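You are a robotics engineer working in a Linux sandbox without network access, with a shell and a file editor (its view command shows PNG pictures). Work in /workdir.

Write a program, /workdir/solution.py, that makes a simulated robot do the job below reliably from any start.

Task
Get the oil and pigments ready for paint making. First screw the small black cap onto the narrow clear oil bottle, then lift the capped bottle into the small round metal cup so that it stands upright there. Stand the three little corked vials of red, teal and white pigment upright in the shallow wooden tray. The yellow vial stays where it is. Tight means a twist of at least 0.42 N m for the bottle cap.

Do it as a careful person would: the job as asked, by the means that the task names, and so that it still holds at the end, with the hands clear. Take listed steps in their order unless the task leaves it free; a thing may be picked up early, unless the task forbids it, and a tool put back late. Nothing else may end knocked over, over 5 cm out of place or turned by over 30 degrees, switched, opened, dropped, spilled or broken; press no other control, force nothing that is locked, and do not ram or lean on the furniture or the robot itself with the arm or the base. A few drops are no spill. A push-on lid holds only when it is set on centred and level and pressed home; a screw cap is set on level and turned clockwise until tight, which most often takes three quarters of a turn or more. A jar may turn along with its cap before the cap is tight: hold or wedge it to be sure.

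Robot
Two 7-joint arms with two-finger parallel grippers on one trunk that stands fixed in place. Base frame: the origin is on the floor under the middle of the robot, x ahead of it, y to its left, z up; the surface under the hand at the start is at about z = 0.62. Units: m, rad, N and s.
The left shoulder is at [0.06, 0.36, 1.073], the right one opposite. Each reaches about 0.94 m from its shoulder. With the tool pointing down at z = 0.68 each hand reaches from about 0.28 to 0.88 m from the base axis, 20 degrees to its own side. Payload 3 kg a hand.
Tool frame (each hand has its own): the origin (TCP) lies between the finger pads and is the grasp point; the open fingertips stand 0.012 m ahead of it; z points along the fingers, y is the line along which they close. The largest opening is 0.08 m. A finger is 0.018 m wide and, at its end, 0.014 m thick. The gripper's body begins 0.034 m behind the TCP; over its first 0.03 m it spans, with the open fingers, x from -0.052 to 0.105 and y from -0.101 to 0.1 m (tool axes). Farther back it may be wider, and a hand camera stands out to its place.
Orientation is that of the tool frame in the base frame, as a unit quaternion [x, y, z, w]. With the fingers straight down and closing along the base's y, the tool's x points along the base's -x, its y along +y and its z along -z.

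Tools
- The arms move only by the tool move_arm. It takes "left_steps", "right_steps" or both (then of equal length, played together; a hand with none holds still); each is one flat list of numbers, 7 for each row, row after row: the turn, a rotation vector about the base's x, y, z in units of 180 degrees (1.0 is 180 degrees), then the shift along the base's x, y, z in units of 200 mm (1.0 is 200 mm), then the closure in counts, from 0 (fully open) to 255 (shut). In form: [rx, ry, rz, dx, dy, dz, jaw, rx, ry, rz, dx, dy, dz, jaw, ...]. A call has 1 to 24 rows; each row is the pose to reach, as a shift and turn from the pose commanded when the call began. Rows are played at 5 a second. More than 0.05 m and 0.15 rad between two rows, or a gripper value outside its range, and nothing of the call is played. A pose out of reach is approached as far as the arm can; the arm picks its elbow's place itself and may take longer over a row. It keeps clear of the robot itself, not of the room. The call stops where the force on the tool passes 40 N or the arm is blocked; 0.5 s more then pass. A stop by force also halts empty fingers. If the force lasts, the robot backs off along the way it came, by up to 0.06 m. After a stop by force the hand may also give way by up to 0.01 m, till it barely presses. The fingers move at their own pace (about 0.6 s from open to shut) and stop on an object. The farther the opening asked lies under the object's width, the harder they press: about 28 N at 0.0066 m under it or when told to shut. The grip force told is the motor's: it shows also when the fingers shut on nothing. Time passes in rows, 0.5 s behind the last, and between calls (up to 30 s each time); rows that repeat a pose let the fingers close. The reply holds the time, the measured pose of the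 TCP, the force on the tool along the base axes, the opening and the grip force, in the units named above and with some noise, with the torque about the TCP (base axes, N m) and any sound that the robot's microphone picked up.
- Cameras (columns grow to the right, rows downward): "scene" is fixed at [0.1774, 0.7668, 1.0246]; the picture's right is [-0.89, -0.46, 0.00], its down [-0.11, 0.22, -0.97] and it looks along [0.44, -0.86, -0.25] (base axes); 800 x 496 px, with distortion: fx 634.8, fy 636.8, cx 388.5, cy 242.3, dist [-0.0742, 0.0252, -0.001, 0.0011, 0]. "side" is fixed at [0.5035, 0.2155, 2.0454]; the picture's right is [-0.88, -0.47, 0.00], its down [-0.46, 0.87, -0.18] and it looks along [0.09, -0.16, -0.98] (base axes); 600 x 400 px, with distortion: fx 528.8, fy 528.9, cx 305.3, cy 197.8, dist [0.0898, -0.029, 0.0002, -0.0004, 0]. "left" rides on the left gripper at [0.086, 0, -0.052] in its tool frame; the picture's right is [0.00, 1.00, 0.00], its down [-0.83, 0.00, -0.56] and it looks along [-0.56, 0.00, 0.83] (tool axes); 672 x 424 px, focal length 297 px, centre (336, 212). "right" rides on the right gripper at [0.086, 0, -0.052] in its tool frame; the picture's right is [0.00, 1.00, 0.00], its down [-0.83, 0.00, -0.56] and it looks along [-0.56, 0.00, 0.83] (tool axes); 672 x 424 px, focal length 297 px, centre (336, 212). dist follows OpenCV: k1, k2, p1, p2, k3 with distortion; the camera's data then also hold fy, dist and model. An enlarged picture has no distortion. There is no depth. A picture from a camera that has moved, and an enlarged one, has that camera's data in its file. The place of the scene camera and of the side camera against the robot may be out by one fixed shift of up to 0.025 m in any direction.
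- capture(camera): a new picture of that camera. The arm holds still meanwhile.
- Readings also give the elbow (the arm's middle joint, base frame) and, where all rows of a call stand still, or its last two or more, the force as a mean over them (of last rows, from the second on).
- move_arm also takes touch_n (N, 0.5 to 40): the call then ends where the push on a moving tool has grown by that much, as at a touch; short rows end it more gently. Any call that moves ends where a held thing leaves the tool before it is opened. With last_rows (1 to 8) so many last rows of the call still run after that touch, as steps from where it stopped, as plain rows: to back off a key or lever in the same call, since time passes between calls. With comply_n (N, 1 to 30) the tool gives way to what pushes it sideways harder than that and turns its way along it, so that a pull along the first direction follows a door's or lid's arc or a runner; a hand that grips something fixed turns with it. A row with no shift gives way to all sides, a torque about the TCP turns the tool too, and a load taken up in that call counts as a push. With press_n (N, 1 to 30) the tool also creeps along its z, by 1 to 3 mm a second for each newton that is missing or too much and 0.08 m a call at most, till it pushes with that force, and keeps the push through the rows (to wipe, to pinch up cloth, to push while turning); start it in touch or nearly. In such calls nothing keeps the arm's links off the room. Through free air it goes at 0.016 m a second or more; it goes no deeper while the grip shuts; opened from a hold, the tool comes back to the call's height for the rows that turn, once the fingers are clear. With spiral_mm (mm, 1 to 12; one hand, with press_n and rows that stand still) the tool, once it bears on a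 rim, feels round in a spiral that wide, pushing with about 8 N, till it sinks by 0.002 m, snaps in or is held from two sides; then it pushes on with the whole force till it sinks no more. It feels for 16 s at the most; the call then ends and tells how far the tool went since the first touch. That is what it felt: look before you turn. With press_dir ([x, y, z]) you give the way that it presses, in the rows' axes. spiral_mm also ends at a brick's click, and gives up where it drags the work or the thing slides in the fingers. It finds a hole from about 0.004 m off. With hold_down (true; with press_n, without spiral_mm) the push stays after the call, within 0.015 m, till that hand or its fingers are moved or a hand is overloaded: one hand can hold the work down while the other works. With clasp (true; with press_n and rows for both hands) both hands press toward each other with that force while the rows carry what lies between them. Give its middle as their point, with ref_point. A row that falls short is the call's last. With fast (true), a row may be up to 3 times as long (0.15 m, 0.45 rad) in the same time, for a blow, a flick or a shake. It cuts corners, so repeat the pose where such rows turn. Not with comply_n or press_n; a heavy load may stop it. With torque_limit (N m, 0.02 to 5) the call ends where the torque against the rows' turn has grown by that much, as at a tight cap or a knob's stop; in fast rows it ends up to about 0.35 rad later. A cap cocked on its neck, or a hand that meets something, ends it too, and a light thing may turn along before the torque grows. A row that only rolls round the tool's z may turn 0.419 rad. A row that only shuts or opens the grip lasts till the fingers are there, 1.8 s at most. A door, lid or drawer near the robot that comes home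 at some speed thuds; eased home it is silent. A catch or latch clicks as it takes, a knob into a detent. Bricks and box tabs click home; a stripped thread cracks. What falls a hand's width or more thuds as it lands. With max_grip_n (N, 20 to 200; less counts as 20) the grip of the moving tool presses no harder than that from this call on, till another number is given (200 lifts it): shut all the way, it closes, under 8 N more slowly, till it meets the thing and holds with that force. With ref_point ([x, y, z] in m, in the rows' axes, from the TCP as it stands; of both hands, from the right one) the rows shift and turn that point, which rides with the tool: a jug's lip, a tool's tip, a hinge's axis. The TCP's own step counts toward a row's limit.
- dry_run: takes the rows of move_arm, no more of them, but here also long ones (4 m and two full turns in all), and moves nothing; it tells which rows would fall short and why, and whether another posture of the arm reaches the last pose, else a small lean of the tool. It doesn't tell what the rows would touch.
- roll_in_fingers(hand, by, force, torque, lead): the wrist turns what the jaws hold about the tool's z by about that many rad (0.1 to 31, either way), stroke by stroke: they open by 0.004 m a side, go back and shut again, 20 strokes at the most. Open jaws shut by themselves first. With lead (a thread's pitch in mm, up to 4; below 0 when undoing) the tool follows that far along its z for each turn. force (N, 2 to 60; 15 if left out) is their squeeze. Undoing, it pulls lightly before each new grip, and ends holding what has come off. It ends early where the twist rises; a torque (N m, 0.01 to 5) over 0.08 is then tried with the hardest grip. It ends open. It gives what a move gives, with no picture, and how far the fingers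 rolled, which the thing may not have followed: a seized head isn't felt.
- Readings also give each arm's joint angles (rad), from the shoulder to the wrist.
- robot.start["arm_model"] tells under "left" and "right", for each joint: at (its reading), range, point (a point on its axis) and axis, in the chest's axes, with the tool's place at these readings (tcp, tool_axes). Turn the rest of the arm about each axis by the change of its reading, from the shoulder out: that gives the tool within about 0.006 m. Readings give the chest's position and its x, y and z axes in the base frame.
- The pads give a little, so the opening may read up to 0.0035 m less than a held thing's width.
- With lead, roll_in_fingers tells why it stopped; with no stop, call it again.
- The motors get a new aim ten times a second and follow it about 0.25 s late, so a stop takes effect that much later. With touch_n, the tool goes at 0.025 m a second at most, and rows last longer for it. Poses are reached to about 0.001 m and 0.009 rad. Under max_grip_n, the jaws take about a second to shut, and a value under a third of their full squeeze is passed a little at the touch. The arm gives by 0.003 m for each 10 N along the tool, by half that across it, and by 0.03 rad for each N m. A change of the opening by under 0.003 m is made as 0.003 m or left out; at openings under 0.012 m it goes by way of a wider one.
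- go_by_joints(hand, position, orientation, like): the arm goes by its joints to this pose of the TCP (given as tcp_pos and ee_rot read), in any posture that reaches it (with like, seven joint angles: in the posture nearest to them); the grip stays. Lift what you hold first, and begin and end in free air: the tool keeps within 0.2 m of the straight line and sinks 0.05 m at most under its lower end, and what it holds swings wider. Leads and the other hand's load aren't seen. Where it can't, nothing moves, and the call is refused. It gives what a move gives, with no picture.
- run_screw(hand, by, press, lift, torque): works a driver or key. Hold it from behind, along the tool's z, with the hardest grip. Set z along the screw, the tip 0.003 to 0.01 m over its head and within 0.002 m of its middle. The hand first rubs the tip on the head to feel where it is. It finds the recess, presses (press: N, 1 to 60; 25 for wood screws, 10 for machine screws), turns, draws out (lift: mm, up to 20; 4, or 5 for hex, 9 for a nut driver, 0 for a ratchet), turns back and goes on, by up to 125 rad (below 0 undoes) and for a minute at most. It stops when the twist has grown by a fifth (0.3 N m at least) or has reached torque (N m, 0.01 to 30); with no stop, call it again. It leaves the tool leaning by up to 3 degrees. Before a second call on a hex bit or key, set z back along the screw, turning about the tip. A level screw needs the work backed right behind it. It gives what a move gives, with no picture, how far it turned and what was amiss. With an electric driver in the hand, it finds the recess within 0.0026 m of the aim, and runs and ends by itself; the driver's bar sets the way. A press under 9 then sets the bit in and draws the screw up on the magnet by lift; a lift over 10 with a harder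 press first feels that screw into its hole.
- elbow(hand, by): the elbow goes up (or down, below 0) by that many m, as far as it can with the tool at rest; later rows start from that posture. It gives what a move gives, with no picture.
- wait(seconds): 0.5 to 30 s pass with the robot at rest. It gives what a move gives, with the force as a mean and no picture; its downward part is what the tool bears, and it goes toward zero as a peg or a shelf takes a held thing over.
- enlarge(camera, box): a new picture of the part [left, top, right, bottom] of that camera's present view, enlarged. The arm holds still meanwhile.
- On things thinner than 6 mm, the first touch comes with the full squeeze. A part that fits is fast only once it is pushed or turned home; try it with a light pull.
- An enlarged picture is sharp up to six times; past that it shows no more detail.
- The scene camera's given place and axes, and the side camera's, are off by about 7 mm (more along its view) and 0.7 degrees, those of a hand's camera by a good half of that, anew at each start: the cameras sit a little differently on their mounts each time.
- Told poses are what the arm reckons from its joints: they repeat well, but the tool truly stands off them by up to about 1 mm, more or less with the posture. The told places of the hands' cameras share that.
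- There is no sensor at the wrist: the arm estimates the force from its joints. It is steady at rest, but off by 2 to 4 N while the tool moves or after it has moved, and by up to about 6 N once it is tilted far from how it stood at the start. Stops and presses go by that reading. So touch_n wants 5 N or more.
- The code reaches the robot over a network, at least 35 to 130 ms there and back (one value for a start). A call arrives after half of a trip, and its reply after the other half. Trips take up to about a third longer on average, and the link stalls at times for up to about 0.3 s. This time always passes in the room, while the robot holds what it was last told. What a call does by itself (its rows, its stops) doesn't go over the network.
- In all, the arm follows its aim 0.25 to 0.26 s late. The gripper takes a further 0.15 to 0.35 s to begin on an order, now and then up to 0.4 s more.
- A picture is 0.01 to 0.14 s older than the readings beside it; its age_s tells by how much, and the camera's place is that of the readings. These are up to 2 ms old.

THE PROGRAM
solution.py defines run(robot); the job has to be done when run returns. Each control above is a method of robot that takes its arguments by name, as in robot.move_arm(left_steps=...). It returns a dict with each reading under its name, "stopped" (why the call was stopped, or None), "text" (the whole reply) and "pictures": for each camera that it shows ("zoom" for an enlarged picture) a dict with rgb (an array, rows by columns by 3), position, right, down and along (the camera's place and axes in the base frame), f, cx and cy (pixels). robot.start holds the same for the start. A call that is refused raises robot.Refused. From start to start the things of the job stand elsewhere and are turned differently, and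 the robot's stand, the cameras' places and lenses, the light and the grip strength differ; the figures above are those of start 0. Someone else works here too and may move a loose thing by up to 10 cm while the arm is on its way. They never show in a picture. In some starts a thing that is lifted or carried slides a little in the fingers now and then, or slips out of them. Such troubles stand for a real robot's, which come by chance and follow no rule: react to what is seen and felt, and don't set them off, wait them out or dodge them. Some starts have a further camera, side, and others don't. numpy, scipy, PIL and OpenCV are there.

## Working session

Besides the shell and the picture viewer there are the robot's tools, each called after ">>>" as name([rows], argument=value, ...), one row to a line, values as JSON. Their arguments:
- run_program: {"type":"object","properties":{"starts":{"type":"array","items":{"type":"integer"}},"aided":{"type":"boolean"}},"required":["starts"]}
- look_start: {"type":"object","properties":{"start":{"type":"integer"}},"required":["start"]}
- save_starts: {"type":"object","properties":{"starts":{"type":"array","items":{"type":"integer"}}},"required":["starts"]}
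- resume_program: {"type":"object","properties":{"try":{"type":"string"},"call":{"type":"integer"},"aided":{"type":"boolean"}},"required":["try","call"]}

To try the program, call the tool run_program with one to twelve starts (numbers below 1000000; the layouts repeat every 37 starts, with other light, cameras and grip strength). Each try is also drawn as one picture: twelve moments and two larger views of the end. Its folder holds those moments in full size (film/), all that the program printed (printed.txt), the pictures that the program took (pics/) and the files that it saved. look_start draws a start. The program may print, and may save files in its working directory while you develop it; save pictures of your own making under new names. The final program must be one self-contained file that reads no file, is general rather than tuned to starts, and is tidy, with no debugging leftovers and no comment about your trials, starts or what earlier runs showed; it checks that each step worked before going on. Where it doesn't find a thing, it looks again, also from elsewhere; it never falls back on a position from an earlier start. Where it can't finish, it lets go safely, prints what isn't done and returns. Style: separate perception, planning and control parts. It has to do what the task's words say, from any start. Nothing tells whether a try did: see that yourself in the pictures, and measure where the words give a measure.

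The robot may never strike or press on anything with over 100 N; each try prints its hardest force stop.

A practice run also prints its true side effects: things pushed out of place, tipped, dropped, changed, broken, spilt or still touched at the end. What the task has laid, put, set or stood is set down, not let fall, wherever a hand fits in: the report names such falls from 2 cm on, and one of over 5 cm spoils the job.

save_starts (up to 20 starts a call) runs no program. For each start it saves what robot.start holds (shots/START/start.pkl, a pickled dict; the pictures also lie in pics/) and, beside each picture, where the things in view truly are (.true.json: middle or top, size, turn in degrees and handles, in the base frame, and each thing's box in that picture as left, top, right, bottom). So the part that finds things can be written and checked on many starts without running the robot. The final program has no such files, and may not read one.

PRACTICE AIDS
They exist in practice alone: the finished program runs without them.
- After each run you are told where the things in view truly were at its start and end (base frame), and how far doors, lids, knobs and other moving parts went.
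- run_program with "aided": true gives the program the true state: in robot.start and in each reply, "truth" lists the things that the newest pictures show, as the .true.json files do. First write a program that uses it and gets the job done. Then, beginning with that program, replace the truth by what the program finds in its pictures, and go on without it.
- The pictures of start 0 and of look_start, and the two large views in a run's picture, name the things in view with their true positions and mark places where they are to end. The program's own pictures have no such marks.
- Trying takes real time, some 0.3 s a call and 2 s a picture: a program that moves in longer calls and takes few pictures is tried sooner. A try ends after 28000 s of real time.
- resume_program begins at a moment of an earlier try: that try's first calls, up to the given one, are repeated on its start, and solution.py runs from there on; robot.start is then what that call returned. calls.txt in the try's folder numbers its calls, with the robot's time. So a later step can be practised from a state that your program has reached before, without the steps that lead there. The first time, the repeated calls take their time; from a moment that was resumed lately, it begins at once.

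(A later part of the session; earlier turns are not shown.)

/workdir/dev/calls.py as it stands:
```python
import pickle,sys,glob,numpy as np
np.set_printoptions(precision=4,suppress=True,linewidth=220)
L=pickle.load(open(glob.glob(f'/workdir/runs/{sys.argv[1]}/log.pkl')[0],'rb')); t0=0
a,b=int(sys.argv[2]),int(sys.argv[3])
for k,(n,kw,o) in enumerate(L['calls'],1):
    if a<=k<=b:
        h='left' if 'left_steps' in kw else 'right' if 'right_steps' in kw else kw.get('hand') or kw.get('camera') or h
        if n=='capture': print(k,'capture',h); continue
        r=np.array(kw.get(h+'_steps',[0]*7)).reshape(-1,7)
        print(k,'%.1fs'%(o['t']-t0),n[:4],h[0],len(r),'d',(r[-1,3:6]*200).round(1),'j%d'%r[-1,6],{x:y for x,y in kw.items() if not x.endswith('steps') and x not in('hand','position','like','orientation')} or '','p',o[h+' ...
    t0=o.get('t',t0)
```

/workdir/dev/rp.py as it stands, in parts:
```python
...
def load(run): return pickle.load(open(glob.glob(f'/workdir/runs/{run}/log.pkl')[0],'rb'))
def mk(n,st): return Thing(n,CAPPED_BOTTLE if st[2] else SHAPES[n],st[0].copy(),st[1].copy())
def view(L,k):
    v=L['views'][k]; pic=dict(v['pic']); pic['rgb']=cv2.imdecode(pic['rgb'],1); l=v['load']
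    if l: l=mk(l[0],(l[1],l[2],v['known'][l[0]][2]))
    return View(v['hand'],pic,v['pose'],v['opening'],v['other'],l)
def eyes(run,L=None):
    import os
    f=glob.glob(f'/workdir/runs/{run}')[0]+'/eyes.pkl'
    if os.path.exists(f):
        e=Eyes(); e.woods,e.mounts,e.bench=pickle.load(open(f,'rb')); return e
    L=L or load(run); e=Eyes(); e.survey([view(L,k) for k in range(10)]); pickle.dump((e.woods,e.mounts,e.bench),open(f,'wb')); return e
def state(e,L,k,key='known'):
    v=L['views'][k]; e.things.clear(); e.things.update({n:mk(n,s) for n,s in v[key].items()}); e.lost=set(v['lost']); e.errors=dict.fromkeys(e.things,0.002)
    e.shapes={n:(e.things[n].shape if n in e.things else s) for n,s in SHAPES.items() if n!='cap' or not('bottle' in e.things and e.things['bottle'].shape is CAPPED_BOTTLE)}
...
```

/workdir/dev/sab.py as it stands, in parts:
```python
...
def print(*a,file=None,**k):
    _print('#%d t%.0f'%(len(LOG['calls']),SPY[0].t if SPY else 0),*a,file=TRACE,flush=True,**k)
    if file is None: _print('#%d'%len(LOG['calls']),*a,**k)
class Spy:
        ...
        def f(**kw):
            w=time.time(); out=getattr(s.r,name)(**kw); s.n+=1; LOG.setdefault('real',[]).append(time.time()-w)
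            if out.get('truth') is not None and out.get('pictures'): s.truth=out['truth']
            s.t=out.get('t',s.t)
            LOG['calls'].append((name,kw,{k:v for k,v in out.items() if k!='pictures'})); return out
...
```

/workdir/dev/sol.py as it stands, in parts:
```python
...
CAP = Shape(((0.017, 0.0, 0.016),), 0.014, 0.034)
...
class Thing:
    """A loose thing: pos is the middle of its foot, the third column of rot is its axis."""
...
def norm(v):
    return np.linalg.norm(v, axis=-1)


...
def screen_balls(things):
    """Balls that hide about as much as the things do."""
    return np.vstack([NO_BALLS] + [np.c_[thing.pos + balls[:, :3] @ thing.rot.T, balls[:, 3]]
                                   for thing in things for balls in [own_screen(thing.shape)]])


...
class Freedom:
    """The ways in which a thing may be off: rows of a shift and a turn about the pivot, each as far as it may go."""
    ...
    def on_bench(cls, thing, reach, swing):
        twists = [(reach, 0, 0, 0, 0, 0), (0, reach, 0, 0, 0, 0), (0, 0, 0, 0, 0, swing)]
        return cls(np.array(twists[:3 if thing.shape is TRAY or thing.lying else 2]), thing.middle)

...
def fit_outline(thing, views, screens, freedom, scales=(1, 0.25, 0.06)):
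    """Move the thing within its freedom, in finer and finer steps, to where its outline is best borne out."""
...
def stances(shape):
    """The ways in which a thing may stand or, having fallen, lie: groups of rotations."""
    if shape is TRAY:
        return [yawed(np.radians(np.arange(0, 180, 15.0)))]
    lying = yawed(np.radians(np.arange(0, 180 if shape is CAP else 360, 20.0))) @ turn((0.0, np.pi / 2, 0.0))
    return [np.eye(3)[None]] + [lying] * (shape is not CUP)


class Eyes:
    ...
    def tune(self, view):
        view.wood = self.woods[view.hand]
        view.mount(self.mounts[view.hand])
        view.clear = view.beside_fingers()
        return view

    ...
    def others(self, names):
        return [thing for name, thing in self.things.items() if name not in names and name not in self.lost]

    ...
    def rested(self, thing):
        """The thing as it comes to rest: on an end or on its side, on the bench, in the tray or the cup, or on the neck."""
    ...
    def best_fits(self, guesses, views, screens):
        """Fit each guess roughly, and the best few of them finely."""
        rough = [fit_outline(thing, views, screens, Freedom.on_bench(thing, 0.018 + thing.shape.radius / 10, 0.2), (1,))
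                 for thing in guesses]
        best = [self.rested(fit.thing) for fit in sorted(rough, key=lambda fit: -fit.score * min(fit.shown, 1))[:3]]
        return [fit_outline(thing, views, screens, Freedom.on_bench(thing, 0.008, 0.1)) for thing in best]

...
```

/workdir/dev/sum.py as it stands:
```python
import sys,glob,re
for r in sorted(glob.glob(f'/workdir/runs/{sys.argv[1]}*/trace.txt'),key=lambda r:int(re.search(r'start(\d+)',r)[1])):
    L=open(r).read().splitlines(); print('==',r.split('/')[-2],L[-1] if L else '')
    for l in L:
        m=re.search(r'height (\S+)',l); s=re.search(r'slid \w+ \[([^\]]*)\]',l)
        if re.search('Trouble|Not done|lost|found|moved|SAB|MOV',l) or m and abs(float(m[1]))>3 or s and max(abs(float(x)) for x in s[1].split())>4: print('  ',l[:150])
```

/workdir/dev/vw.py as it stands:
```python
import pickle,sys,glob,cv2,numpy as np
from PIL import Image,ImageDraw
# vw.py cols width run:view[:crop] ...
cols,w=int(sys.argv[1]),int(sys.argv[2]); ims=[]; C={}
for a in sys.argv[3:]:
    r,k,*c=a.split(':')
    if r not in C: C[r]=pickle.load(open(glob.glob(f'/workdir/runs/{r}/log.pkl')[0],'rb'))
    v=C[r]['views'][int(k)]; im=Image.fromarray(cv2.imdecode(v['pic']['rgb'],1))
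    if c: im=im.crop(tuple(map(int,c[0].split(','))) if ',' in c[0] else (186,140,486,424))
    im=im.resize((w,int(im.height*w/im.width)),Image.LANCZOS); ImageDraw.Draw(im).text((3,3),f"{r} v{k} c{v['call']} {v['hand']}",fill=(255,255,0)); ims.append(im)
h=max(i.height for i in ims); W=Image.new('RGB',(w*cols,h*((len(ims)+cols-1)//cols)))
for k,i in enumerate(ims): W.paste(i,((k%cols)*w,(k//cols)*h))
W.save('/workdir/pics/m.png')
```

>>> run_program(starts=[113,2,18,10,17,19], aided=true)

```text
start 113: the program ran to its end; ended at 317 s after 190 calls; force stops 0; side effects: none; picture: runs/030_start113/film.png
truly, at the start (base frame, m): linseed oil bottle middle [0.417, 0.33, 0.704], turned 168.0 degrees; medium cup middle [0.856, 0.025, 0.65], turned 154.0 degrees; pigment vial middle [0.391, -0.149, 0.648], turned -145.0 degrees; vial tray middle [0.702, -0.057, 0.635], turned -91.0 degrees; pigment vial middle [0.476, -0.163, 0.648], turned -118.0 degrees; pigment vial middle [0.55, -0.318, 0.648], turned 64.0 degrees; bottle cap middle [0.56, 0.16, 0.628], turned 0.0 degrees; desk fan vanes middle [0.805, 0.357, 0.885], turned to 0.0 degrees (shut 0.0, open 180.0); pigment vial middle [0.74, -0.2, 0.648], turned 0.0 degrees; desk fan speed dial middle [0.779, 0.348, 0.667], turned to 0.0 degrees (shut 0.0, open 120.0); top plan chest drawer middle [0.599, 0.07, 0.532], slid to 0.0 (shut 0.0, open 0.613); desk fan middle [0.845, 0.372, 0.819], turned -70.0 degrees
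truly, at the end (base frame, m): linseed oil bottle middle [0.855, 0.025, 0.712], turned 33.0 degrees; medium cup middle [0.856, 0.025, 0.65], turned 154.0 degrees; pigment vial middle [0.703, -0.028, 0.653], turned -145.0 degrees; vial tray middle [0.702, -0.057, 0.635], turned -91.0 degrees; pigment vial middle [0.672, -0.072, 0.653], turned -117.0 degrees; pigment vial middle [0.731, -0.072, 0.653], turned 65.0 degrees; desk fan vanes middle [0.805, 0.357, 0.885], turned to 0.0 degrees (shut 0.0, open 180.0)
truly, parts that move: desk fan vanes turns from 0 (shut) to 180 (open) degrees: 0 at the start, 0 to 0 on the way, 0 at the end; desk fan speed dial turns from 0 (shut) to 120 (open) degrees: 0 at the start, 0 to 0 on the way, 0 at the end; top plan chest drawer slides from 0 (shut) to 613 (open) mm: 0 at the start, 0 to 0 on the way, 0 at the end; radio volume knob turns from 0 (shut) to 270 (open) degrees: 0 at the start, 0 to 0 on the way, 0 at the end; second plan chest drawer slides from 0 (shut) to 613 (open) mm: 0 at the start, 0 to 0 on the way, 0 at the end; third plan chest drawer slides from 0 (shut) to 613 (open) mm: 0 at the start, 0 to 0 on the way, 0 at the end; fourth plan chest drawer slides from 0 (shut) to 613 (open) mm: 0 at the start, 0 to 0 on the way, 0 at the end; radio tuning knob turns from 0 (shut) to 270 (open) degrees: 0 at the start, 0 to 0 on the way, 0 at the end
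#190 END views 53 sim 317 real 1136

start 2: the program ran to its end; ended at 395 s after 254 calls; force stops 0; side effects: none; picture: runs/030_start2/film.png
truly, at the start (base frame, m): linseed oil bottle middle [0.417, 0.33, 0.704], turned 168.0 degrees; medium cup middle [0.856, 0.025, 0.65], turned 154.0 degrees; pigment vial middle [0.391, -0.149, 0.648], turned -145.0 degrees; vial tray middle [0.702, -0.057, 0.635], turned -91.0 degrees; pigment vial middle [0.476, -0.163, 0.648], turned -118.0 degrees; pigment vial middle [0.55, -0.318, 0.648], turned 64.0 degrees; desk fan vanes middle [0.805, 0.357, 0.885], turned to 0.0 degrees (shut 0.0, open 180.0); pigment vial middle [0.74, -0.2, 0.648], turned 0.0 degrees; bottle cap middle [0.56, 0.16, 0.628], turned 0.0 degrees; radio volume knob middle [0.871, -0.302, 0.676], turned to 0.0 degrees (shut 0.0, open 270.0); radio middle [0.922, -0.25, 0.716], turned -90.0 degrees; radio tuning knob middle [0.871, -0.349, 0.676], turned to 0.0 degrees (shut 0.0, open 270.0); desk fan speed dial middle [0.779, 0.348, 0.667], turned to 0.0 degrees (shut 0.0, open 120.0); desk fan middle [0.845, 0.372, 0.819], turned -70.0 degrees
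truly, at the end (base frame, m): linseed oil bottle middle [0.858, 0.025, 0.712], turned 33.0 degrees; medium cup middle [0.856, 0.025, 0.65], turned 154.0 degrees; pigment vial middle [0.72, -0.099, 0.653], turned -145.0 degrees; vial tray middle [0.72, -0.053, 0.635], turned -89.0 degrees; pigment vial middle [0.69, -0.039, 0.653], turned -112.0 degrees; pigment vial middle [0.732, -0.039, 0.653], turned 66.0 degrees; track light switch middle [0.376, -0.734, 1.1], turned to -7.0 degrees (shut -7.0, open 7.0); studio light switch middle [0.33, -0.734, 1.1], turned to 7.0 degrees (shut -7.0, open 7.0); wet room light switch middle [0.284, -0.734, 1.1], turned to 7.0 degrees (shut -7.0, open 7.0); desk fan vanes middle [0.805, 0.357, 0.885], turned to 0.0 degrees (shut 0.0, open 180.0); blue paint swatch middle [0.443, 0.71, 0.852], turned -90.0 degrees
truly, parts that move: desk fan vanes turns from 0 (shut) to 180 (open) degrees: 0 at the start, 0 to 0 on the way, 0 at the end; radio volume knob turns from 0 (shut) to 270 (open) degrees: 0 at the start, 0 to 0 on the way, 0 at the end; radio tuning knob turns from 0 (shut) to 270 (open) degrees: 0 at the start, 0 to 0 on the way, 0 at the end; desk fan speed dial turns from 0 (shut) to 120 (open) degrees: 0 at the start, 0 to 0 on the way, 0 at the end; track light switch turns from -7 (shut) to 7 (open) degrees: -7 at the start, -7 to -7 on the way, -7 at the end; studio light switch turns from -7 (shut) to 7 (open) degrees: 7 at the start, 7 to 7 on the way, 7 at the end; wet room light switch turns from -7 (shut) to 7 (open) degrees: 7 at the start, 7 to 7 on the way, 7 at the end; top plan chest drawer slides from 0 (shut) to 613 (open) mm: 0 at the start, 0 to 0 on the way, 0 at the end
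#128 SAB hangs 0.0163
#130 Trouble: the teal has slid and hangs by its cork
#161 SAB hangs 0.0163
#163 Trouble: the teal has slid and hangs by its cork
#254 END views 74 sim 395 real 1346

start 18: the program ran to its end; ended at 757 s after 427 calls; force stops 0; side effects: none; picture: runs/030_start18/film.png
truly, at the start (base frame, m): linseed oil bottle middle [0.424, 0.183, 0.704], turned -176.0 degrees; medium cup middle [0.769, 0.038, 0.65], turned 112.0 degrees; pigment vial middle [0.398, -0.056, 0.648], turned 115.0 degrees; vial tray middle [0.729, -0.149, 0.635], turned 69.0 degrees; pigment vial middle [0.474, -0.157, 0.648], turned -58.0 degrees; pigment vial middle [0.578, -0.161, 0.648], turned -30.0 degrees; desk fan vanes middle [0.805, 0.257, 0.885], turned to 0.0 degrees (shut 0.0, open 180.0); bottle cap middle [0.56, 0.06, 0.628], turned 0.0 degrees; pigment vial middle [0.74, -0.3, 0.648], turned 0.0 degrees; desk fan speed dial middle [0.779, 0.248, 0.667], turned to 0.0 degrees (shut 0.0, open 120.0); radio volume knob middle [0.871, -0.402, 0.676], turned to 0.0 degrees (shut 0.0, open 270.0); desk fan middle [0.845, 0.272, 0.819], turned -70.0 degrees; radio middle [0.922, -0.35, 0.716], turned -90.0 degrees; radio tuning knob middle [0.871, -0.449, 0.676], turned to 0.0 degrees (shut 0.0, open 270.0); top plan chest drawer middle [0.599, -0.03, 0.532], slid to 0.0 (shut 0.0, open 0.613)
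truly, at the end (base frame, m): linseed oil bottle middle [0.767, 0.038, 0.712], turned 154.0 degrees; medium cup middle [0.769, 0.038, 0.65], turned 112.0 degrees; pigment vial middle [0.739, -0.122, 0.653], turned 131.0 degrees; vial tray middle [0.729, -0.149, 0.635], turned 69.0 degrees; pigment vial middle [0.736, -0.167, 0.653], turned -57.0 degrees; pigment vial middle [0.698, -0.153, 0.653], turned -30.0 degrees; desk fan vanes middle [0.805, 0.257, 0.885], turned to 0.0 degrees (shut 0.0, open 180.0)
truly, parts that move: desk fan vanes turns from 0 (shut) to 180 (open) degrees: 0 at the start, 0 to 0 on the way, 0 at the end; desk fan speed dial turns from 0 (shut) to 120 (open) degrees: 0 at the start, 0 to 0 on the way, 0 at the end; radio volume knob turns from 0 (shut) to 270 (open) degrees: 0 at the start, 0 to 0 on the way, 0 at the end; radio tuning knob turns from 0 (shut) to 270 (open) degrees: 0 at the start, 0 to 0 on the way, 0 at the end; top plan chest drawer slides from 0 (shut) to 613 (open) mm: 0 at the start, 0 to 0 on the way, 0 at the end; light box dimmer dial turns from 0 (shut) to 120 (open) degrees: 0 at the start, 0 to 0 on the way, 0 at the end; second plan chest drawer slides from 0 (shut) to 613 (open) mm: 0 at the start, 0 to 0 on the way, 0 at the end; third plan chest drawer slides from 0 (shut) to 613 (open) mm: 0 at the start, 0 to 0 on the way, 0 at the end
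#41 SAB dropped cap [0.56  0.06  0.761]
#41 Trouble: the cap slipped out of the fingers
#57 Trouble: the cap is not where it was
#65 Trouble: the cap is not where it was
#76 Trouble: the cap is not where it was
#86 Trouble: the cap is not where it was
#134 Trouble: the cap is not where it was
#161 Trouble: the fingers did not close on the cap as expected
#358 SAB dropped red [ 0.742 -0.108  0.676]
#358 Trouble: the red slipped out of the fingers
#427 END views 113 sim 757 real 2483

start 10: the program ran to its end; ended at 379 s after 220 calls; force stops 0; side effects: none; picture: runs/030_start10/film.png
truly, at the start (base frame, m): linseed oil bottle middle [0.554, -0.032, 0.704], turned -37.0 degrees; medium cup middle [0.785, 0.011, 0.65], turned -111.0 degrees; pigment vial middle [0.567, -0.21, 0.648], turned -145.0 degrees; vial tray middle [0.792, -0.136, 0.635], turned 11.0 degrees; pigment vial middle [0.777, -0.354, 0.648], turned 40.0 degrees; pigment vial middle [0.57, -0.481, 0.648], turned 58.0 degrees; desk fan vanes middle [0.855, 0.257, 0.885], turned to 0.0 degrees (shut 0.0, open 180.0); bottle cap middle [0.61, 0.06, 0.628], turned 0.0 degrees; desk fan middle [0.895, 0.272, 0.819], turned -70.0 degrees; desk fan speed dial middle [0.829, 0.248, 0.667], turned to 0.0 degrees (shut 0.0, open 120.0); desk fan plug middle [1.078, 0.05, 0.8], turned -90.0 degrees
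truly, at the end (base frame, m): linseed oil bottle middle [0.786, 0.009, 0.712], turned 94.0 degrees; medium cup middle [0.785, 0.011, 0.65], turned -111.0 degrees; pigment vial middle [0.799, -0.164, 0.653], turned -160.0 degrees; vial tray middle [0.792, -0.136, 0.635], turned 11.0 degrees; pigment vial middle [0.79, -0.123, 0.653], turned 55.0 degrees; pigment vial middle [0.751, -0.144, 0.653], turned 132.0 degrees
truly, parts that move: desk fan vanes turns from 0 (shut) to 180 (open) degrees: 0 at the start, 0 to 0 on the way, 0 at the end; desk fan speed dial turns from 0 (shut) to 120 (open) degrees: 0 at the start, 0 to 0 on the way, 0 at the end; top plan chest drawer slides from 0 (shut) to 613 (open) mm: 0 at the start, 0 to 0 on the way, 0 at the end; second plan chest drawer slides from 0 (shut) to 613 (open) mm: 0 at the start, 0 to 0 on the way, 0 at the end; third plan chest drawer slides from 0 (shut) to 613 (open) mm: 0 at the start, 0 to 0 on the way, 0 at the end; fourth plan chest drawer slides from 0 (shut) to 613 (open) mm: 0 at the start, 0 to 0 on the way, 0 at the end; radio volume knob turns from 0 (shut) to 270 (open) degrees: 0 at the start, 0 to 0 on the way, 0 at the end; radio tuning knob turns from 0 (shut) to 270 (open) degrees: 0 at the start, 0 to 0 on the way, 0 at the end
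#82 SAB dropped bottle [ 0.554 -0.031  0.771]
#82 Trouble: the bottle slipped out of the fingers
#220 END views 60 sim 379 real 1401

start 17: the program ran to its end; ended at 340 s after 204 calls; force stops 0; side effects: none; picture: runs/030_start17/film.png
truly, at the start (base frame, m): linseed oil bottle middle [0.586, 0.182, 0.704], turned 146.0 degrees; medium cup middle [0.75, 0.06, 0.65], turned 0.0 degrees; pigment vial middle [0.638, -0.096, 0.648], turned -123.0 degrees; vial tray middle [0.852, -0.098, 0.635], turned -35.0 degrees; pigment vial middle [0.689, -0.371, 0.648], turned 42.0 degrees; pigment vial middle [0.699, -0.195, 0.648], turned 44.0 degrees; desk fan vanes middle [0.855, 0.257, 0.885], turned to 0.0 degrees (shut 0.0, open 180.0); pigment vial middle [0.79, -0.3, 0.648], turned 0.0 degrees; bottle cap middle [0.61, 0.06, 0.628], turned 0.0 degrees; desk fan speed dial middle [0.829, 0.248, 0.667], turned to 0.0 degrees (shut 0.0, open 120.0); radio volume knob middle [0.921, -0.402, 0.676], turned to 0.0 degrees (shut 0.0, open 270.0)
truly, at the end (base frame, m): linseed oil bottle middle [0.751, 0.059, 0.712], turned 133.0 degrees; medium cup middle [0.75, 0.06, 0.65], turned 0.0 degrees; pigment vial middle [0.811, -0.083, 0.653], turned -78.0 degrees; vial tray middle [0.852, -0.098, 0.635], turned -35.0 degrees; pigment vial middle [0.848, -0.13, 0.653], turned 42.0 degrees; pigment vial middle [0.854, -0.096, 0.653], turned 75.0 degrees
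truly, parts that move: desk fan vanes turns from 0 (shut) to 180 (open) degrees: 0 at the start, 0 to 0 on the way, 0 at the end; desk fan speed dial turns from 0 (shut) to 120 (open) degrees: 0 at the start, 0 to 0 on the way, 0 at the end; radio volume knob turns from 0 (shut) to 270 (open) degrees: 0 at the start, 0 to 0 on the way, 0 at the end; top plan chest drawer slides from 0 (shut) to 613 (open) mm: 0 at the start, 0 to 0 on the way, 0 at the end; second plan chest drawer slides from 0 (shut) to 613 (open) mm: 0 at the start, 0 to 0 on the way, 0 at the end; third plan chest drawer slides from 0 (shut) to 613 (open) mm: 0 at the start, 0 to 0 on the way, 0 at the end; fourth plan chest drawer slides from 0 (shut) to 613 (open) mm: 0 at the start, 0 to 0 on the way, 0 at the end; radio tuning knob turns from 0 (shut) to 270 (open) degrees: 0 at the start, 0 to 0 on the way, 0 at the end
#81 SAB dropped bottle [0.584 0.182 0.771]
#81 Trouble: the bottle slipped out of the fingers
#204 END views 57 sim 340 real 1288

start 19: the program ran to its end; ended at 213 s after 131 calls; force stops 0; side effects: none; picture: runs/030_start19/film.png
truly, at the start (base frame, m): linseed oil bottle middle [0.518, 0.048, 0.704], turned -48.0 degrees; medium cup middle [0.8, 0.089, 0.65], turned -170.0 degrees; pigment vial middle [0.439, 0.106, 0.648], turned -140.0 degrees; vial tray middle [0.798, -0.099, 0.635], turned 83.0 degrees; pigment vial middle [0.836, -0.247, 0.648], turned -5.0 degrees; pigment vial middle [0.585, -0.241, 0.648], turned -179.0 degrees; desk fan vanes middle [0.855, 0.307, 0.885], turned to 0.0 degrees (shut 0.0, open 180.0); bottle cap middle [0.61, 0.11, 0.628], turned 0.0 degrees; pigment vial middle [0.79, -0.25, 0.648],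 turned 0.0 degrees
truly, at the end (base frame, m): linseed oil bottle middle [0.8, 0.087, 0.712], turned -5.0 degrees; medium cup middle [0.8, 0.089, 0.65], turned -170.0 degrees; pigment vial middle [0.439, 0.106, 0.648], turned -140.0 degrees; vial tray middle [0.798, -0.099, 0.635], turned 84.0 degrees; pigment vial middle [0.769, -0.08, 0.636], turned 174.0 degrees; pigment vial middle [0.585, -0.241, 0.648], turned -179.0 degrees; blue paint swatch middle [0.493, 0.66, 0.852], turned -90.0 degrees; light box dimmer dial middle [0.566, 0.72, 0.895], turned to 0.0 degrees (shut 0.0, open 120.0)
truly, parts that move: desk fan vanes turns from 0 (shut) to 180 (open) degrees: 0 at the start, 0 to 0 on the way, 0 at the end; desk fan speed dial turns from 0 (shut) to 120 (open) degrees: 0 at the start, 0 to 0 on the way, 0 at the end; top plan chest drawer slides from 0 (shut) to 613 (open) mm: 0 at the start, 0 to 0 on the way, 0 at the end; light box dimmer dial turns from 0 (shut) to 120 (open) degrees: 0 at the start, 0 to 0 on the way, 0 at the end; second plan chest drawer slides from 0 (shut) to 613 (open) mm: 0 at the start, 0 to 0 on the way, 0 at the end; third plan chest drawer slides from 0 (shut) to 613 (open) mm: 0 at the start, 0 to 0 on the way, 0 at the end; fourth plan chest drawer slides from 0 (shut) to 613 (open) mm: 0 at the start, 0 to 0 on the way, 0 at the end; radio volume knob turns from 0 (shut) to 270 (open) degrees: 0 at the start, 0 to 0 on the way, 0 at the end
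#35 SAB no pose, plain drop
#38 SAB dropped cap [0.61  0.11  0.634]
#119 SAB dropped teal [ 0.774 -0.068  0.674]
#119 Trouble: the teal slipped out of the fingers
#125 Trouble: no way to stand the teal up
#127 Trouble: no way to stand the teal up
#129 Trouble: no way to stand the teal up
#131 Not done: vials that do not stand in the tray: red, teal, white
#131 END views 39 sim 209 real 794
```

```bash
cd /workdir; sed -n 1,42p runs/030_start18/trace.txt | cut -c1-130; echo; sed -n 6,20p runs/030_start10/trace.txt| cut -c1-130; tail -14 runs/030_start19/trace.txt | cut -c1-130; python3 dev/sum.py 030_start113;  python3 dev/vw.py 3 600 030_start19:30 030_start19:31 030_start19:32
```

```text
#17 t21 hold_bottle bottle right tilt-88 [0.423 0.179 0.688] c2.5
#30 t68 pick cap left tilt0 [0.56  0.06  0.634] c0.4
#41 t89 SAB dropped cap [0.56  0.06  0.761]
#41 t89 Trouble: the cap slipped out of the fingers
#51 t109 overview
#52 t109   v16 cap found [0.494 0.125 0.637] [1.   0.04 0.  ]
#53 t109   v17 cap moved 12.3 [0.494 0.112 0.637] [1.   0.05 0.  ]
#53 t109 stand_up 
#53 t109 pick cap left tilt30 [0.5   0.113 0.637] c1.6
#57 t120   v18 cap moved 11.5 [0.503 0.12  0.637] [-0.47 -0.88  0.  ]
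#57 t120 Trouble: the cap is not where it was
#59 t126 overview
#60 t126   v19 cap moved 13.3 [0.49  0.123 0.637] [-0.46 -0.89  0.  ]
#61 t126   v20 cap moved 10.4 [0.492 0.113 0.637] [-0.46 -0.89  0.  ]
#61 t126 stand_up 
#61 t126 pick cap right tilt30 [0.489 0.107 0.637] c2.7
#65 t133   v21 cap moved 4.0 [0.489 0.11  0.637] [-0.55  0.83  0.  ]
#65 t133 Trouble: the cap is not where it was
#67 t138 overview
#68 t138   v22 cap moved 14.3 [0.491 0.124 0.637] [-0.56  0.83  0.  ]
#69 t138   v23 cap moved 11.8 [0.492 0.112 0.637] [-0.56  0.83  0.  ]
#69 t138 stand_up 
#69 t138 pick cap right tilt15 [0.488 0.117 0.637] c0.9
#73 t156   v24 cap moved 7.4 [0.499 0.111 0.637] [-0.55  0.84  0.  ]
#76 t161   v25 cap moved 6.7 [0.505 0.108 0.637] [1.   0.09 0.  ]
#76 t161 Trouble: the cap is not where it was
#79 t167 overview
#81 t167   v27 cap moved 10.8 [0.494 0.109 0.637] [1.   0.07 0.  ]
#81 t167 stand_up 
#81 t167 pick cap right tilt30 [0.5   0.11  0.637] c1.5
#86 t178   v28 cap moved 13.6 [0.504 0.119 0.637] [-0.55  0.83  0.  ]
#86 t178 Trouble: the cap is not where it was
#89 t184 overview
#90 t184   v29 cap moved 13.3 [0.491 0.123 0.637] [-0.54  0.84  0.  ]
#91 t184   v30 cap moved 11.5 [0.492 0.112 0.637] [-0.53  0.85  0.  ]
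#91 t184 stand_up 
#91 t184 pick cap left tilt-45 [0.489 0.117 0.637] c1.9
#95 t215   v31 cap moved 6.3 [0.495 0.118 0.637] [-0.52  0.85  0.  ]
#103 t225   v33 slid cap [-1.6  0.   5.1] tilt 0
#103 t225 set_down left [0.577 0.192 0.62 ]
#105 t230    height -4.3
#108 t232 stand_up 

#82 t150 SAB dropped bottle [ 0.554 -0.031  0.771]
#82 t150 Trouble: the bottle slipped out of the fingers
#85 t155 overview
#86 t155   v20 bottle found [0.53  0.014 0.652] [0.83 0.56 0.  ]
#87 t155 stand_up 
#87 t155 pick bottle right tilt0 [0.517 0.005 0.656] c0.0
#97 t188 set_down right [ 0.582 -0.033  0.62 ]
#99 t192    height -0.0
#102 t194 stand_up 
#104 t203 pick bottle left tilt0 [ 0.568 -0.041  0.656] c0.1
#116 t225 set_down left [ 0.552 -0.003  0.62 ]
#118 t230    height 0.5
#124 t240 pick bottle right tilt15 [ 0.552 -0.003  0.784] c0.5
#139 t257 set_down right [0.785 0.011 0.628]
#141 t263    height 0.4
#119 t202 Trouble: the teal slipped out of the fingers
#123 t209 overview
#125 t209   v32 teal found [ 0.769 -0.081  0.637] [-0.13 -0.99  0.  ]
#125 t209 stand_up 
#125 t209 Trouble: no way to stand the teal up
#125 t209 overview
#127 t209 stand_up 
#127 t209 Trouble: no way to stand the teal up
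#127 t209 overview
#129 t209 stand_up 
#129 t209 Trouble: no way to stand the teal up
#129 t209 overview
#131 t209 Not done: vials that do not stand in the tray: red, teal, white
#131 t209 END views 39 sim 209 real 794
== 030_start113 #190 t317 END views 53 sim 317 real 1136
   #60 t113    height 8.8
```

View /workdir/pics/m.png

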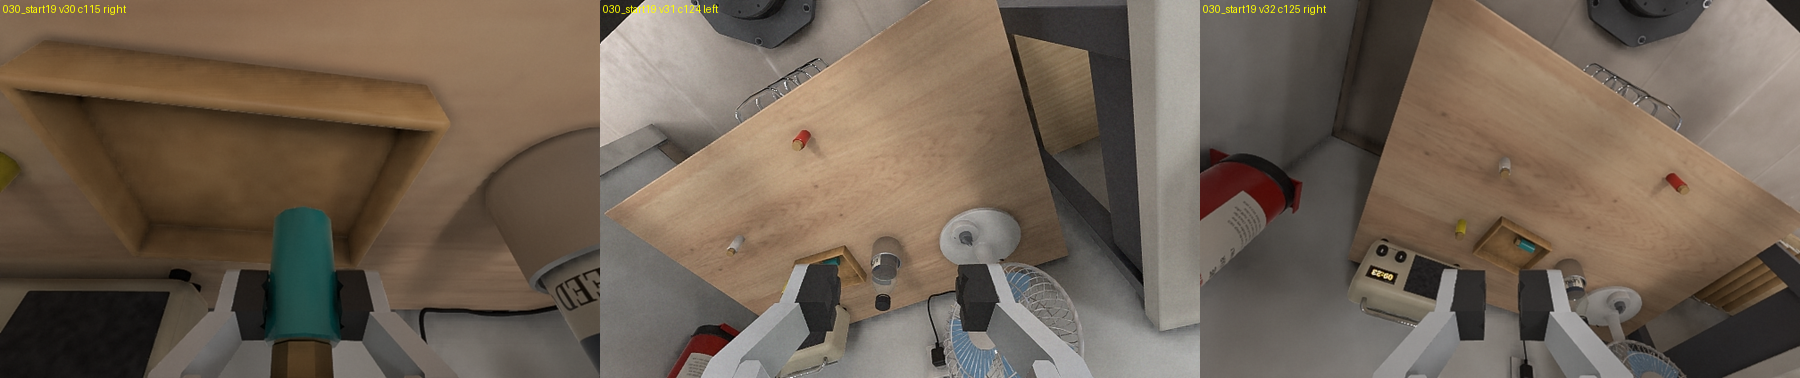

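```bash
cd /workdir/dev; cat t8.py | head -40; cat lay.py; sed -n 42,75p ../runs/030_start18/trace.txt | cut -c1-130
```

```text
from rp import *
import sol
for r in runs(sys.argv[1]):
    L=load(r); e=eyes(r,L); vs=[e.tune(view(L,k)) for k in range(10)]
    grid=bench_grid(CELL); b=find_bench(vs); o=''
    w=votes(vs,'white',grid+0.01*UP); feet=blobs(w,FAN_FOOT)*b.holds(grid,FAN_FOOT/2); p=grid[np.unravel_index(feet.argmax(),feet.shape)][:2]
    far=feet*(norm(grid[...,:2]-p)>0.12)
    print(r,'%.2f second %.2f'%(feet.max(),far.max()),p-b.low,b.high-b.low,len(e.bench.clutter),flush=True)
    if feet.max()<0.55: cv2.imwrite(f'/workdir/pics/w_{r}.png',cv2.resize(np.uint8(255*w),None,fx=2,fy=2))
import sys; sys.path[:0]=['/workdir','/workdir/dev']
import os,pickle,time,numpy as np
from sol import *
from tools_lay2 import things as _things
np.set_printoptions(precision=3,suppress=True,linewidth=200)
def true_bench(sh):
    return Bench(np.array([0.358,-0.528])+sh,np.array([1.075,0.468])+sh,np.array([0.880,0.265])+sh,((np.array([0.922,-0.492])+sh,np.array([1.085,-0.22])+sh),))
def layout(s):
    st=pickle.load(open(f'/workdir/shots/{s}/start.pkl','rb')); T={}; vs=list(VIALS)
    full=[k for k in (s+37,s+74) if os.path.exists(f'/workdir/shots/{k}')]+[s]
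    th={}
    for k in full: th.update(_things(k))
    for t in th.values():
        n={'bottle cap':'cap','linseed oil bottle':'bottle','medium cup':'cup','pigment vial':'v','vial tray':'tray'}.get(t['name'])
        if n=='v': n='yellow' if t['yaw']==0 and 'yellow' not in T else vs.pop(0)
        if n: T[n]=Thing(n,SHAPES[n],np.array([*t['centre'][:2],BENCH_Z]),yawed(np.radians(t['yaw'])))
    if 'cap' not in T: T['cap']=Thing('cap',CAP,T['yellow'].pos+[-0.18,0.36,0])
    return st,T,true_bench(T['cap'].pos[:2]-[0.61,0.06])
def homes(arms): return {h:arms[h].rest for h in HANDS}
def spaces(arms,T,B,q): return [Space(arms[h],q[h],B,list(T.values()),arms[OTHER[h]].balls(q[OTHER[h]],0.08)) for h in HANDS]
def tilt_of(R): return round(np.degrees(np.arcsin(-R[2,0])))
#108 t232 stand_up 
#108 t232 pick cap left tilt-48 [0.579 0.199 0.637] c3.1
#120 t255 set_down left [0.637 0.102 0.62 ]
#124 t259    height 11.5
#127 t262   v38 cap moved 8.8 [0.64  0.11  0.628] [ 0. -0. -1.]
#127 t262 stand_up 
#129 t270 pick cap right tilt30 [0.64  0.11  0.636] c1.5
#134 t277   v39 cap moved 2.4 [0.641 0.112 0.628] [-0.  0.  1.]
#134 t277 Trouble: the cap is not where it was
#137 t284 overview
#139 t284 hold_bottle bottle right tilt-88 [0.424 0.178 0.688] c2.4
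#152 t310 pick cap left tilt0 [0.641 0.112 0.634] c2.2
#161 t323 Trouble: the fingers did not close on the cap as expected
#171 t343 overview
#172 t343   v48 lost cap
#172 t343   v48 cap found [0.624 0.11  0.637] [0.4  0.92 0.  ]
#173 t343 stand_up 
#173 t343 pick cap left tilt0 [0.626 0.115 0.637] c0.4
#185 t382   v52 slid cap [-3.3 -0.   1.7] tilt 0
#185 t382 set_down left [0.547 0.042 0.62 ]
#188 t387    height -1.7
#191 t390 stand_up 
#191 t390 pick cap left tilt30 [0.552 0.044 0.637] c3.1
#200 t412 set_down left [0.577 0.042 0.62 ]
#202 t416    height 0.7
#208 t427 hold_bottle bottle right tilt-88 [0.423 0.178 0.688] c2.5
#219 t447 pick cap left tilt0 [0.575 0.041 0.634] c0.3
#239 t475    height -0.2
#239 t475 screw_cap left
#268 t522 pick bottle right tilt15 [0.424 0.182 0.784] c0.5
#287 t548 set_down right [0.767 0.038 0.628]
#290 t555    height -0.3
#293 t558 pick white right tilt0 [ 0.578 -0.161  0.655] c0.0
#309 t578 set_down right [ 0.697 -0.152  0.625]
```

```bash
cd /workdir; python3 dev/calls.py 030_start18 155 163 | cut -c1-170; python3 - <<'E'
import sys; sys.path.insert(0,'dev')
from rp import *
L=load('030_start18')
for k in range(36,50):
    V=L['views'][k]; c=[t for t in V['truth'] if t['name']=='bottle cap']; print(k,V['call'],V['hand'],c and (c[0]['centre'],c[0].get('tilt')))
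E
python3 dev/vw.py 5 360 030_start18:37:c 030_start18:38:c 030_start18:39:c 030_start18:45:c 030_start18:46:c
```

```text
155 1.0s move l 1 d [0. 0. 0.] j82  p [0.6412, 0.1131, 0.7091] F [0.5, 1.5, -0.2] T [-0.32, -0.01, 0.01] op 0.0543 
156 capture left
157 1.0s move l 1 d [ 1.4 -3.7 -0. ] j82  p [0.6427, 0.1084, 0.7091] F [1.0, 0.5, -1.0] T [-0.27, 0.16, -0.02] op 0.0543 
158 3.7s move l 13 d [  0.   0. -75.] j82 {'touch_n': 10} p [0.6431, 0.1088, 0.6341] F [-0.9, -0.2, -0.2] T [-0.09, -0.23, 0.26] op 0.0543 
159 capture left
160 1.1s move l 1 d [0.2 2.4 0. ] j82  p [0.6429, 0.1113, 0.6342] F [0.8, -0.5, -0.7] T [-0.1, -0.12, 0.24] op 0.0543 
161 1.5s move l 1 d [0. 0. 0.] j255  p [0.6429, 0.1112, 0.6343] F [0.7, -0.5, -0.6] T [-0.09, -0.12, 0.23] op 0.0181 
162 1.2s move l 1 d [0. 0. 0.] j159  p [0.6429, 0.1112, 0.6343] F [0.8, -0.4, -0.7] T [-0.11, -0.11, 0.23] op 0.03 
163 1.8s move l 6 d [-0.2 -2.4 75. ] j159  p [0.643, 0.1093, 0.7092] F [1.4, -0.9, -1.0] T [0.17, 0.03, 0.1] op 0.03 
36 115 left ([0.577, 0.188, 0.628], 180)
37 120 left ([0.643, 0.108, 0.642], 100)
38 127 left ([0.636, 0.107, 0.637], 90)
39 134 right ([0.636, 0.107, 0.637], 90)
40 138 left []
41 139 right []
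42 144 right ([0.636, 0.107, 0.637], 90)
43 147 right ([0.636, 0.107, 0.637], 90)
44 148 left ([0.636, 0.107, 0.637], 90)
45 150 right ([0.636, 0.107, 0.637], 90)
46 156 left ([0.636, 0.107, 0.637], 90)
47 159 left ([0.636, 0.107, 0.637], 90)
48 172 left []
49 173 right []
```

View /workdir/pics/m.png

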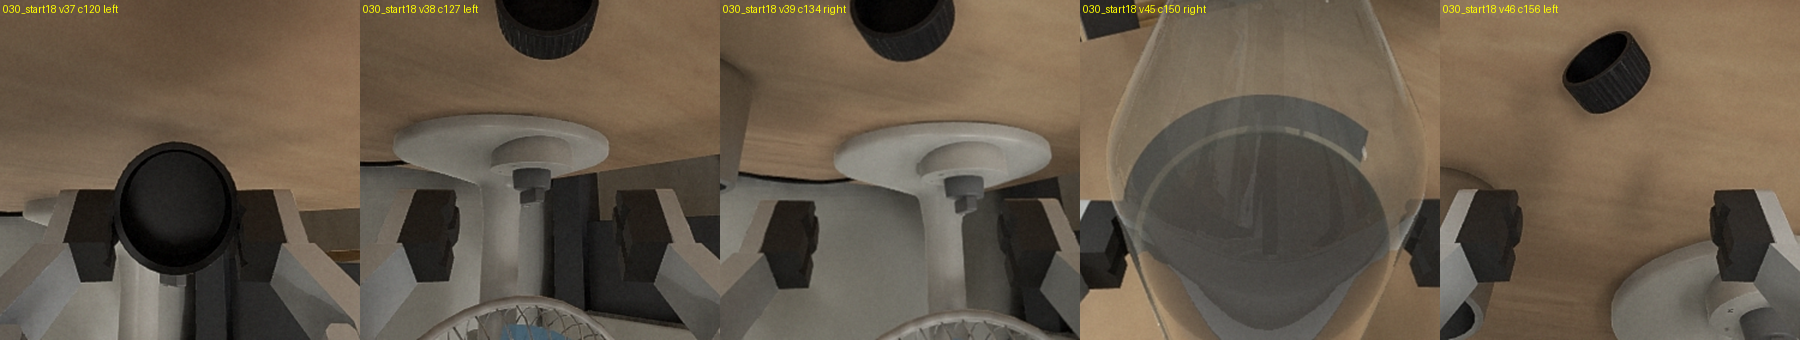

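```bash
cd /workdir/dev; cat > t15.py <<'E'
from rp import *
for r in sum((runs(a) for a in sys.argv[1:]),[]):
    L=load(r); e=eyes(r,L); out=[]
    for k,V in enumerate(L['views']):
        if k<10 or 'cap' not in V['known'] or 'cap' in V['lost'] or 'cap' in V['carried']: continue
        t=mk('cap',V['known']['cap'])
        if norm(V['pose'][0]-t.middle)>0.3: continue
        state(e,L,k); v=e.tune(view(L,k)); d=norm(v.origin-t.middle)
        if d>0.25: continue
        sc=screen_balls(e.others({'cap',*V['carried']})+[v.load]*bool(v.load)); f=fit_outline(t,[v],sc,Freedom.on_bench(t,0.012,0.1))
        if f.shown<0.6: continue
        G=[[e.rested(Thing('cap',CAP,t.middle-R[:,2]*0.008,R)) for R in rots] for rots in stances(CAP)]
        a,b=[max(e.best_fits(g,[v],sc),key=lambda f:f.score) for g in G]
        c=[x for x in V['truth'] or [] if x['name']=='bottle cap']
        out.append('v%d %s/%s now %.2f flat %.2f side %.2f'%(k,'L' if t.lying else 'F',c[0].get('tilt') if c else '-',f.score,a.score,b.score))
    print(r,' | '.join(out),flush=True)
E
export OMP_NUM_THREADS=1 OPENBLAS_NUM_THREADS=1; timeout 570 python3 t15.py '029*' '030_start18' '021_start20' > a.txt & timeout 570 python3 t15.py '023*' '028*' > b.txt; wait; cat a.txt b.txt
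```

```text
029_start113 v17 F/- now 0.99 flat 0.99 side 0.74 | v18 F/- now 1.00 flat 1.00 side 0.58
029_start114 v20 F/- now 0.99 flat 0.99 side 0.71 | v21 F/- now 0.91 flat 0.91 side 0.48
029_start115 v13 F/- now 0.99 flat 0.99 side 0.67 | v14 F/- now 0.97 flat 0.97 side 0.50
029_start116 v17 F/- now 0.99 flat 0.99 side 0.70 | v18 F/- now 0.97 flat 0.97 side 0.51
029_start117 v18 F/- now 0.99 flat 0.99 side 0.72 | v19 F/- now 0.88 flat 0.88 side 0.47
029_start118 v17 F/- now 0.99 flat 0.99 side 0.71 | v18 F/- now 0.98 flat 0.98 side 0.51
029_start119 v19 F/- now 0.98 flat 0.98 side 0.73 | v20 F/- now 0.91 flat 0.91 side 0.56
029_start120 v18 F/- now 0.99 flat 0.99 side 0.69 | v19 F/- now 0.91 flat 0.91 side 0.45
029_start121 v13 F/- now 0.95 flat 0.95 side 0.69 | v14 F/- now 0.79 flat 0.81 side 0.45
029_start122 v14 F/- now 0.99 flat 0.99 side 0.71 | v15 F/- now 0.85 flat 0.85 side 0.51
029_start123 
029_start124 v18 F/- now 0.97 flat 0.97 side 0.70 | v19 F/- now 0.89 flat 0.89 side 0.49
030_start18 v14 F/0 now 0.98 flat 0.98 side 0.66 | v15 F/0 now 0.93 flat 0.93 side 0.59 | v18 L/- now 0.29 flat 0.89 side 0.58 | v21 L/- now 0.48 flat 1.00 side 0.60 | v24 L/- now 0.71 flat 0.88 side 0.73 | v25 L/- now 0.30 flat 0.93 side 0.55 | v28 L/- now 0.30 flat 0.90 side 0.60 | v31 L/- now 0.65 flat 0.99 side 0.68 | v32 L/- now 0.56 flat 0.88 side 0.66 | v34 L/180 now 0.56 flat 0.99 side 0.62 | v35 L/180 now 0.53 flat 0.99 side 0.62 | v36 L/180 now 0.65 flat 0.90 side 0.61 | v38 F/90 now 0.64 flat 0.79 side 0.99 | v39 F/90 now 0.73 flat 0.74 side 1.00 | v46 F/90 now 0.54 flat 0.48 side 1.00 | v47 F/90 now 0.56 flat 0.55 side 0.89 | v50 L/89 now 0.78 flat 0.68 side 0.97 | v51 L/89 now 0.88 flat 0.71 side 0.89 | v53 L/90 now 0.81 flat 0.74 side 0.99 | v54 L/90 now 0.98 flat 0.71 side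 1.00 | v55 L/90 now 0.70 flat 0.51 side 0.80 | v57 F/0 now 0.99 flat 0.99 side 0.53 | v61 F/0 now 0.99 flat 0.99 side 0.70 | v62 F/0 now 0.96 flat 0.96 side 0.56
021_start20 v11 F/0 now 0.98 flat 0.98 side 0.55 | v17 F/0 now 0.99 flat 0.99 side 0.69 | v18 F/0 now 0.97 flat 0.97 side 0.50 | v25 F/- now 0.99 flat 0.99 side 0.71 | v26 F/- now 1.00 flat 1.00 side 0.61 | v27 F/- now 0.99 flat 0.99 side 0.48 | v33 L/90 now 1.00 flat 0.75 side 1.00 | v34 L/90 now 1.00 flat 0.55 side 1.00 | v35 L/90 now 0.75 flat 0.44 side 0.79 | v38 L/90 now 0.99 flat 0.37 side 0.99 | v39 L/90 now 0.73 flat 0.32 side 0.72 | v41 F/180 now 1.00 flat 1.00 side 0.61 | v42 F/180 now 0.99 flat 0.99 side 0.57 | v43 F/180 now 0.73 flat 0.73 side 0.56 | v45 L/90 now 1.00 flat 0.80 side 0.80 | v46 L/90 now 0.99 flat 0.35 side 0.99 | v47 L/90 now 0.84 flat 0.57 side 0.85 | v49 L/90 now 0.99 flat 0.44 side 0.98 | v50 L/90 now 1.00 flat 0.69 side 1.00
023_start101 v18 F/- now 0.99 flat 0.99 side 0.74 | v19 F/- now 0.93 flat 0.93 side 0.57
023_start102 v18 F/- now 0.99 flat 0.99 side 0.70 | v19 F/- now 0.97 flat 0.97 side 0.52
023_start103 v23 F/- now 0.99 flat 0.99 side 0.69 | v24 F/- now 0.90 flat 0.87 side 0.46
023_start104 v17 F/- now 0.98 flat 0.98 side 0.66 | v18 F/- now 0.95 flat 0.95 side 0.42
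023_start105 v22 F/- now 0.98 flat 0.98 side 0.74 | v23 F/- now 0.92 flat 0.92 side 0.57
023_start106 v17 F/- now 0.94 flat 0.94 side 0.73 | v18 F/- now 0.92 flat 0.92 side 0.54
023_start107 v13 F/- now 0.99 flat 0.99 side 0.68 | v14 F/- now 0.97 flat 0.97 side 0.46
023_start108 v17 F/- now 0.99 flat 0.99 side 0.68 | v18 F/- now 0.97 flat 0.97 side 0.53
023_start109 v17 F/- now 0.97 flat 0.97 side 0.69 | v18 F/- now 0.96 flat 0.96 side 0.55
023_start110 v18 F/- now 0.96 flat 0.96 side 0.66 | v19 F/- now 0.96 flat 0.96 side 0.49
023_start111 v17 F/- now 0.97 flat 0.97 side 0.69 | v18 F/- now 0.97 flat 0.98 side 0.55
023_start112 v15 F/- now 0.99 flat 0.99 side 0.58 | v18 F/- now 1.00 flat 1.00 side 0.69 | v19 F/- now 0.95 flat 0.95 side 0.58
028_start1 v17 F/0 now 1.00 flat 1.00 side 0.61 | v19 F/0 now 0.96 flat 0.96 side 0.73 | v20 F/0 now 0.81 flat 0.81 side 0.57
028_start10 v13 F/0 now 0.94 flat 0.93 side 0.70 | v14 F/0 now 0.86 flat 0.86 side 0.44
028_start18 v14 F/0 now 0.99 flat 0.99 side 0.70 | v15 F/0 now 0.92 flat 0.92 side 0.55 | v23 F/0 now 0.99 flat 0.99 side 0.68 | v26 F/0 now 0.99 flat 0.99 side 0.66 | v27 F/0 now 0.98 flat 0.98 side 0.51
028_start19 v11 F/0 now 0.98 flat 0.98 side 0.55 | v13 F/0 now 0.95 flat 0.95 side 0.63 | v14 F/0 now 0.88 flat 0.88 side 0.51 | v20 F/0 now 0.88 flat 0.82 side 0.64 | v24 F/0 now 0.70 flat 0.70 side 0.53 | v25 F/0 now 0.70 flat 0.72 side 0.31
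028_start20 v11 F/0 now 0.97 flat 0.97 side 0.55 | v17 F/0 now 0.99 flat 0.99 side 0.67 | v18 F/0 now 0.98 flat 0.98 side 0.49
028_start21 v18 F/0 now 0.99 flat 0.99 side 0.74 | v19 F/0 now 0.90 flat 0.90 side 0.59
028_start22 v15 F/0 now 0.98 flat 0.98 side 0.70 | v16 F/0 now 0.91 flat 0.91 side 0.48 | v21 F/0 now 0.77 flat 0.78 side 0.61 | v26 F/0 now 0.66 flat 0.65 side 0.55 | v27 F/0 now 0.71 flat 0.71 side 0.47
028_start3 v22 F/0 now 0.99 flat 0.99 side 0.61 | v23 F/0 now 0.91 flat 0.90 side 0.58
```

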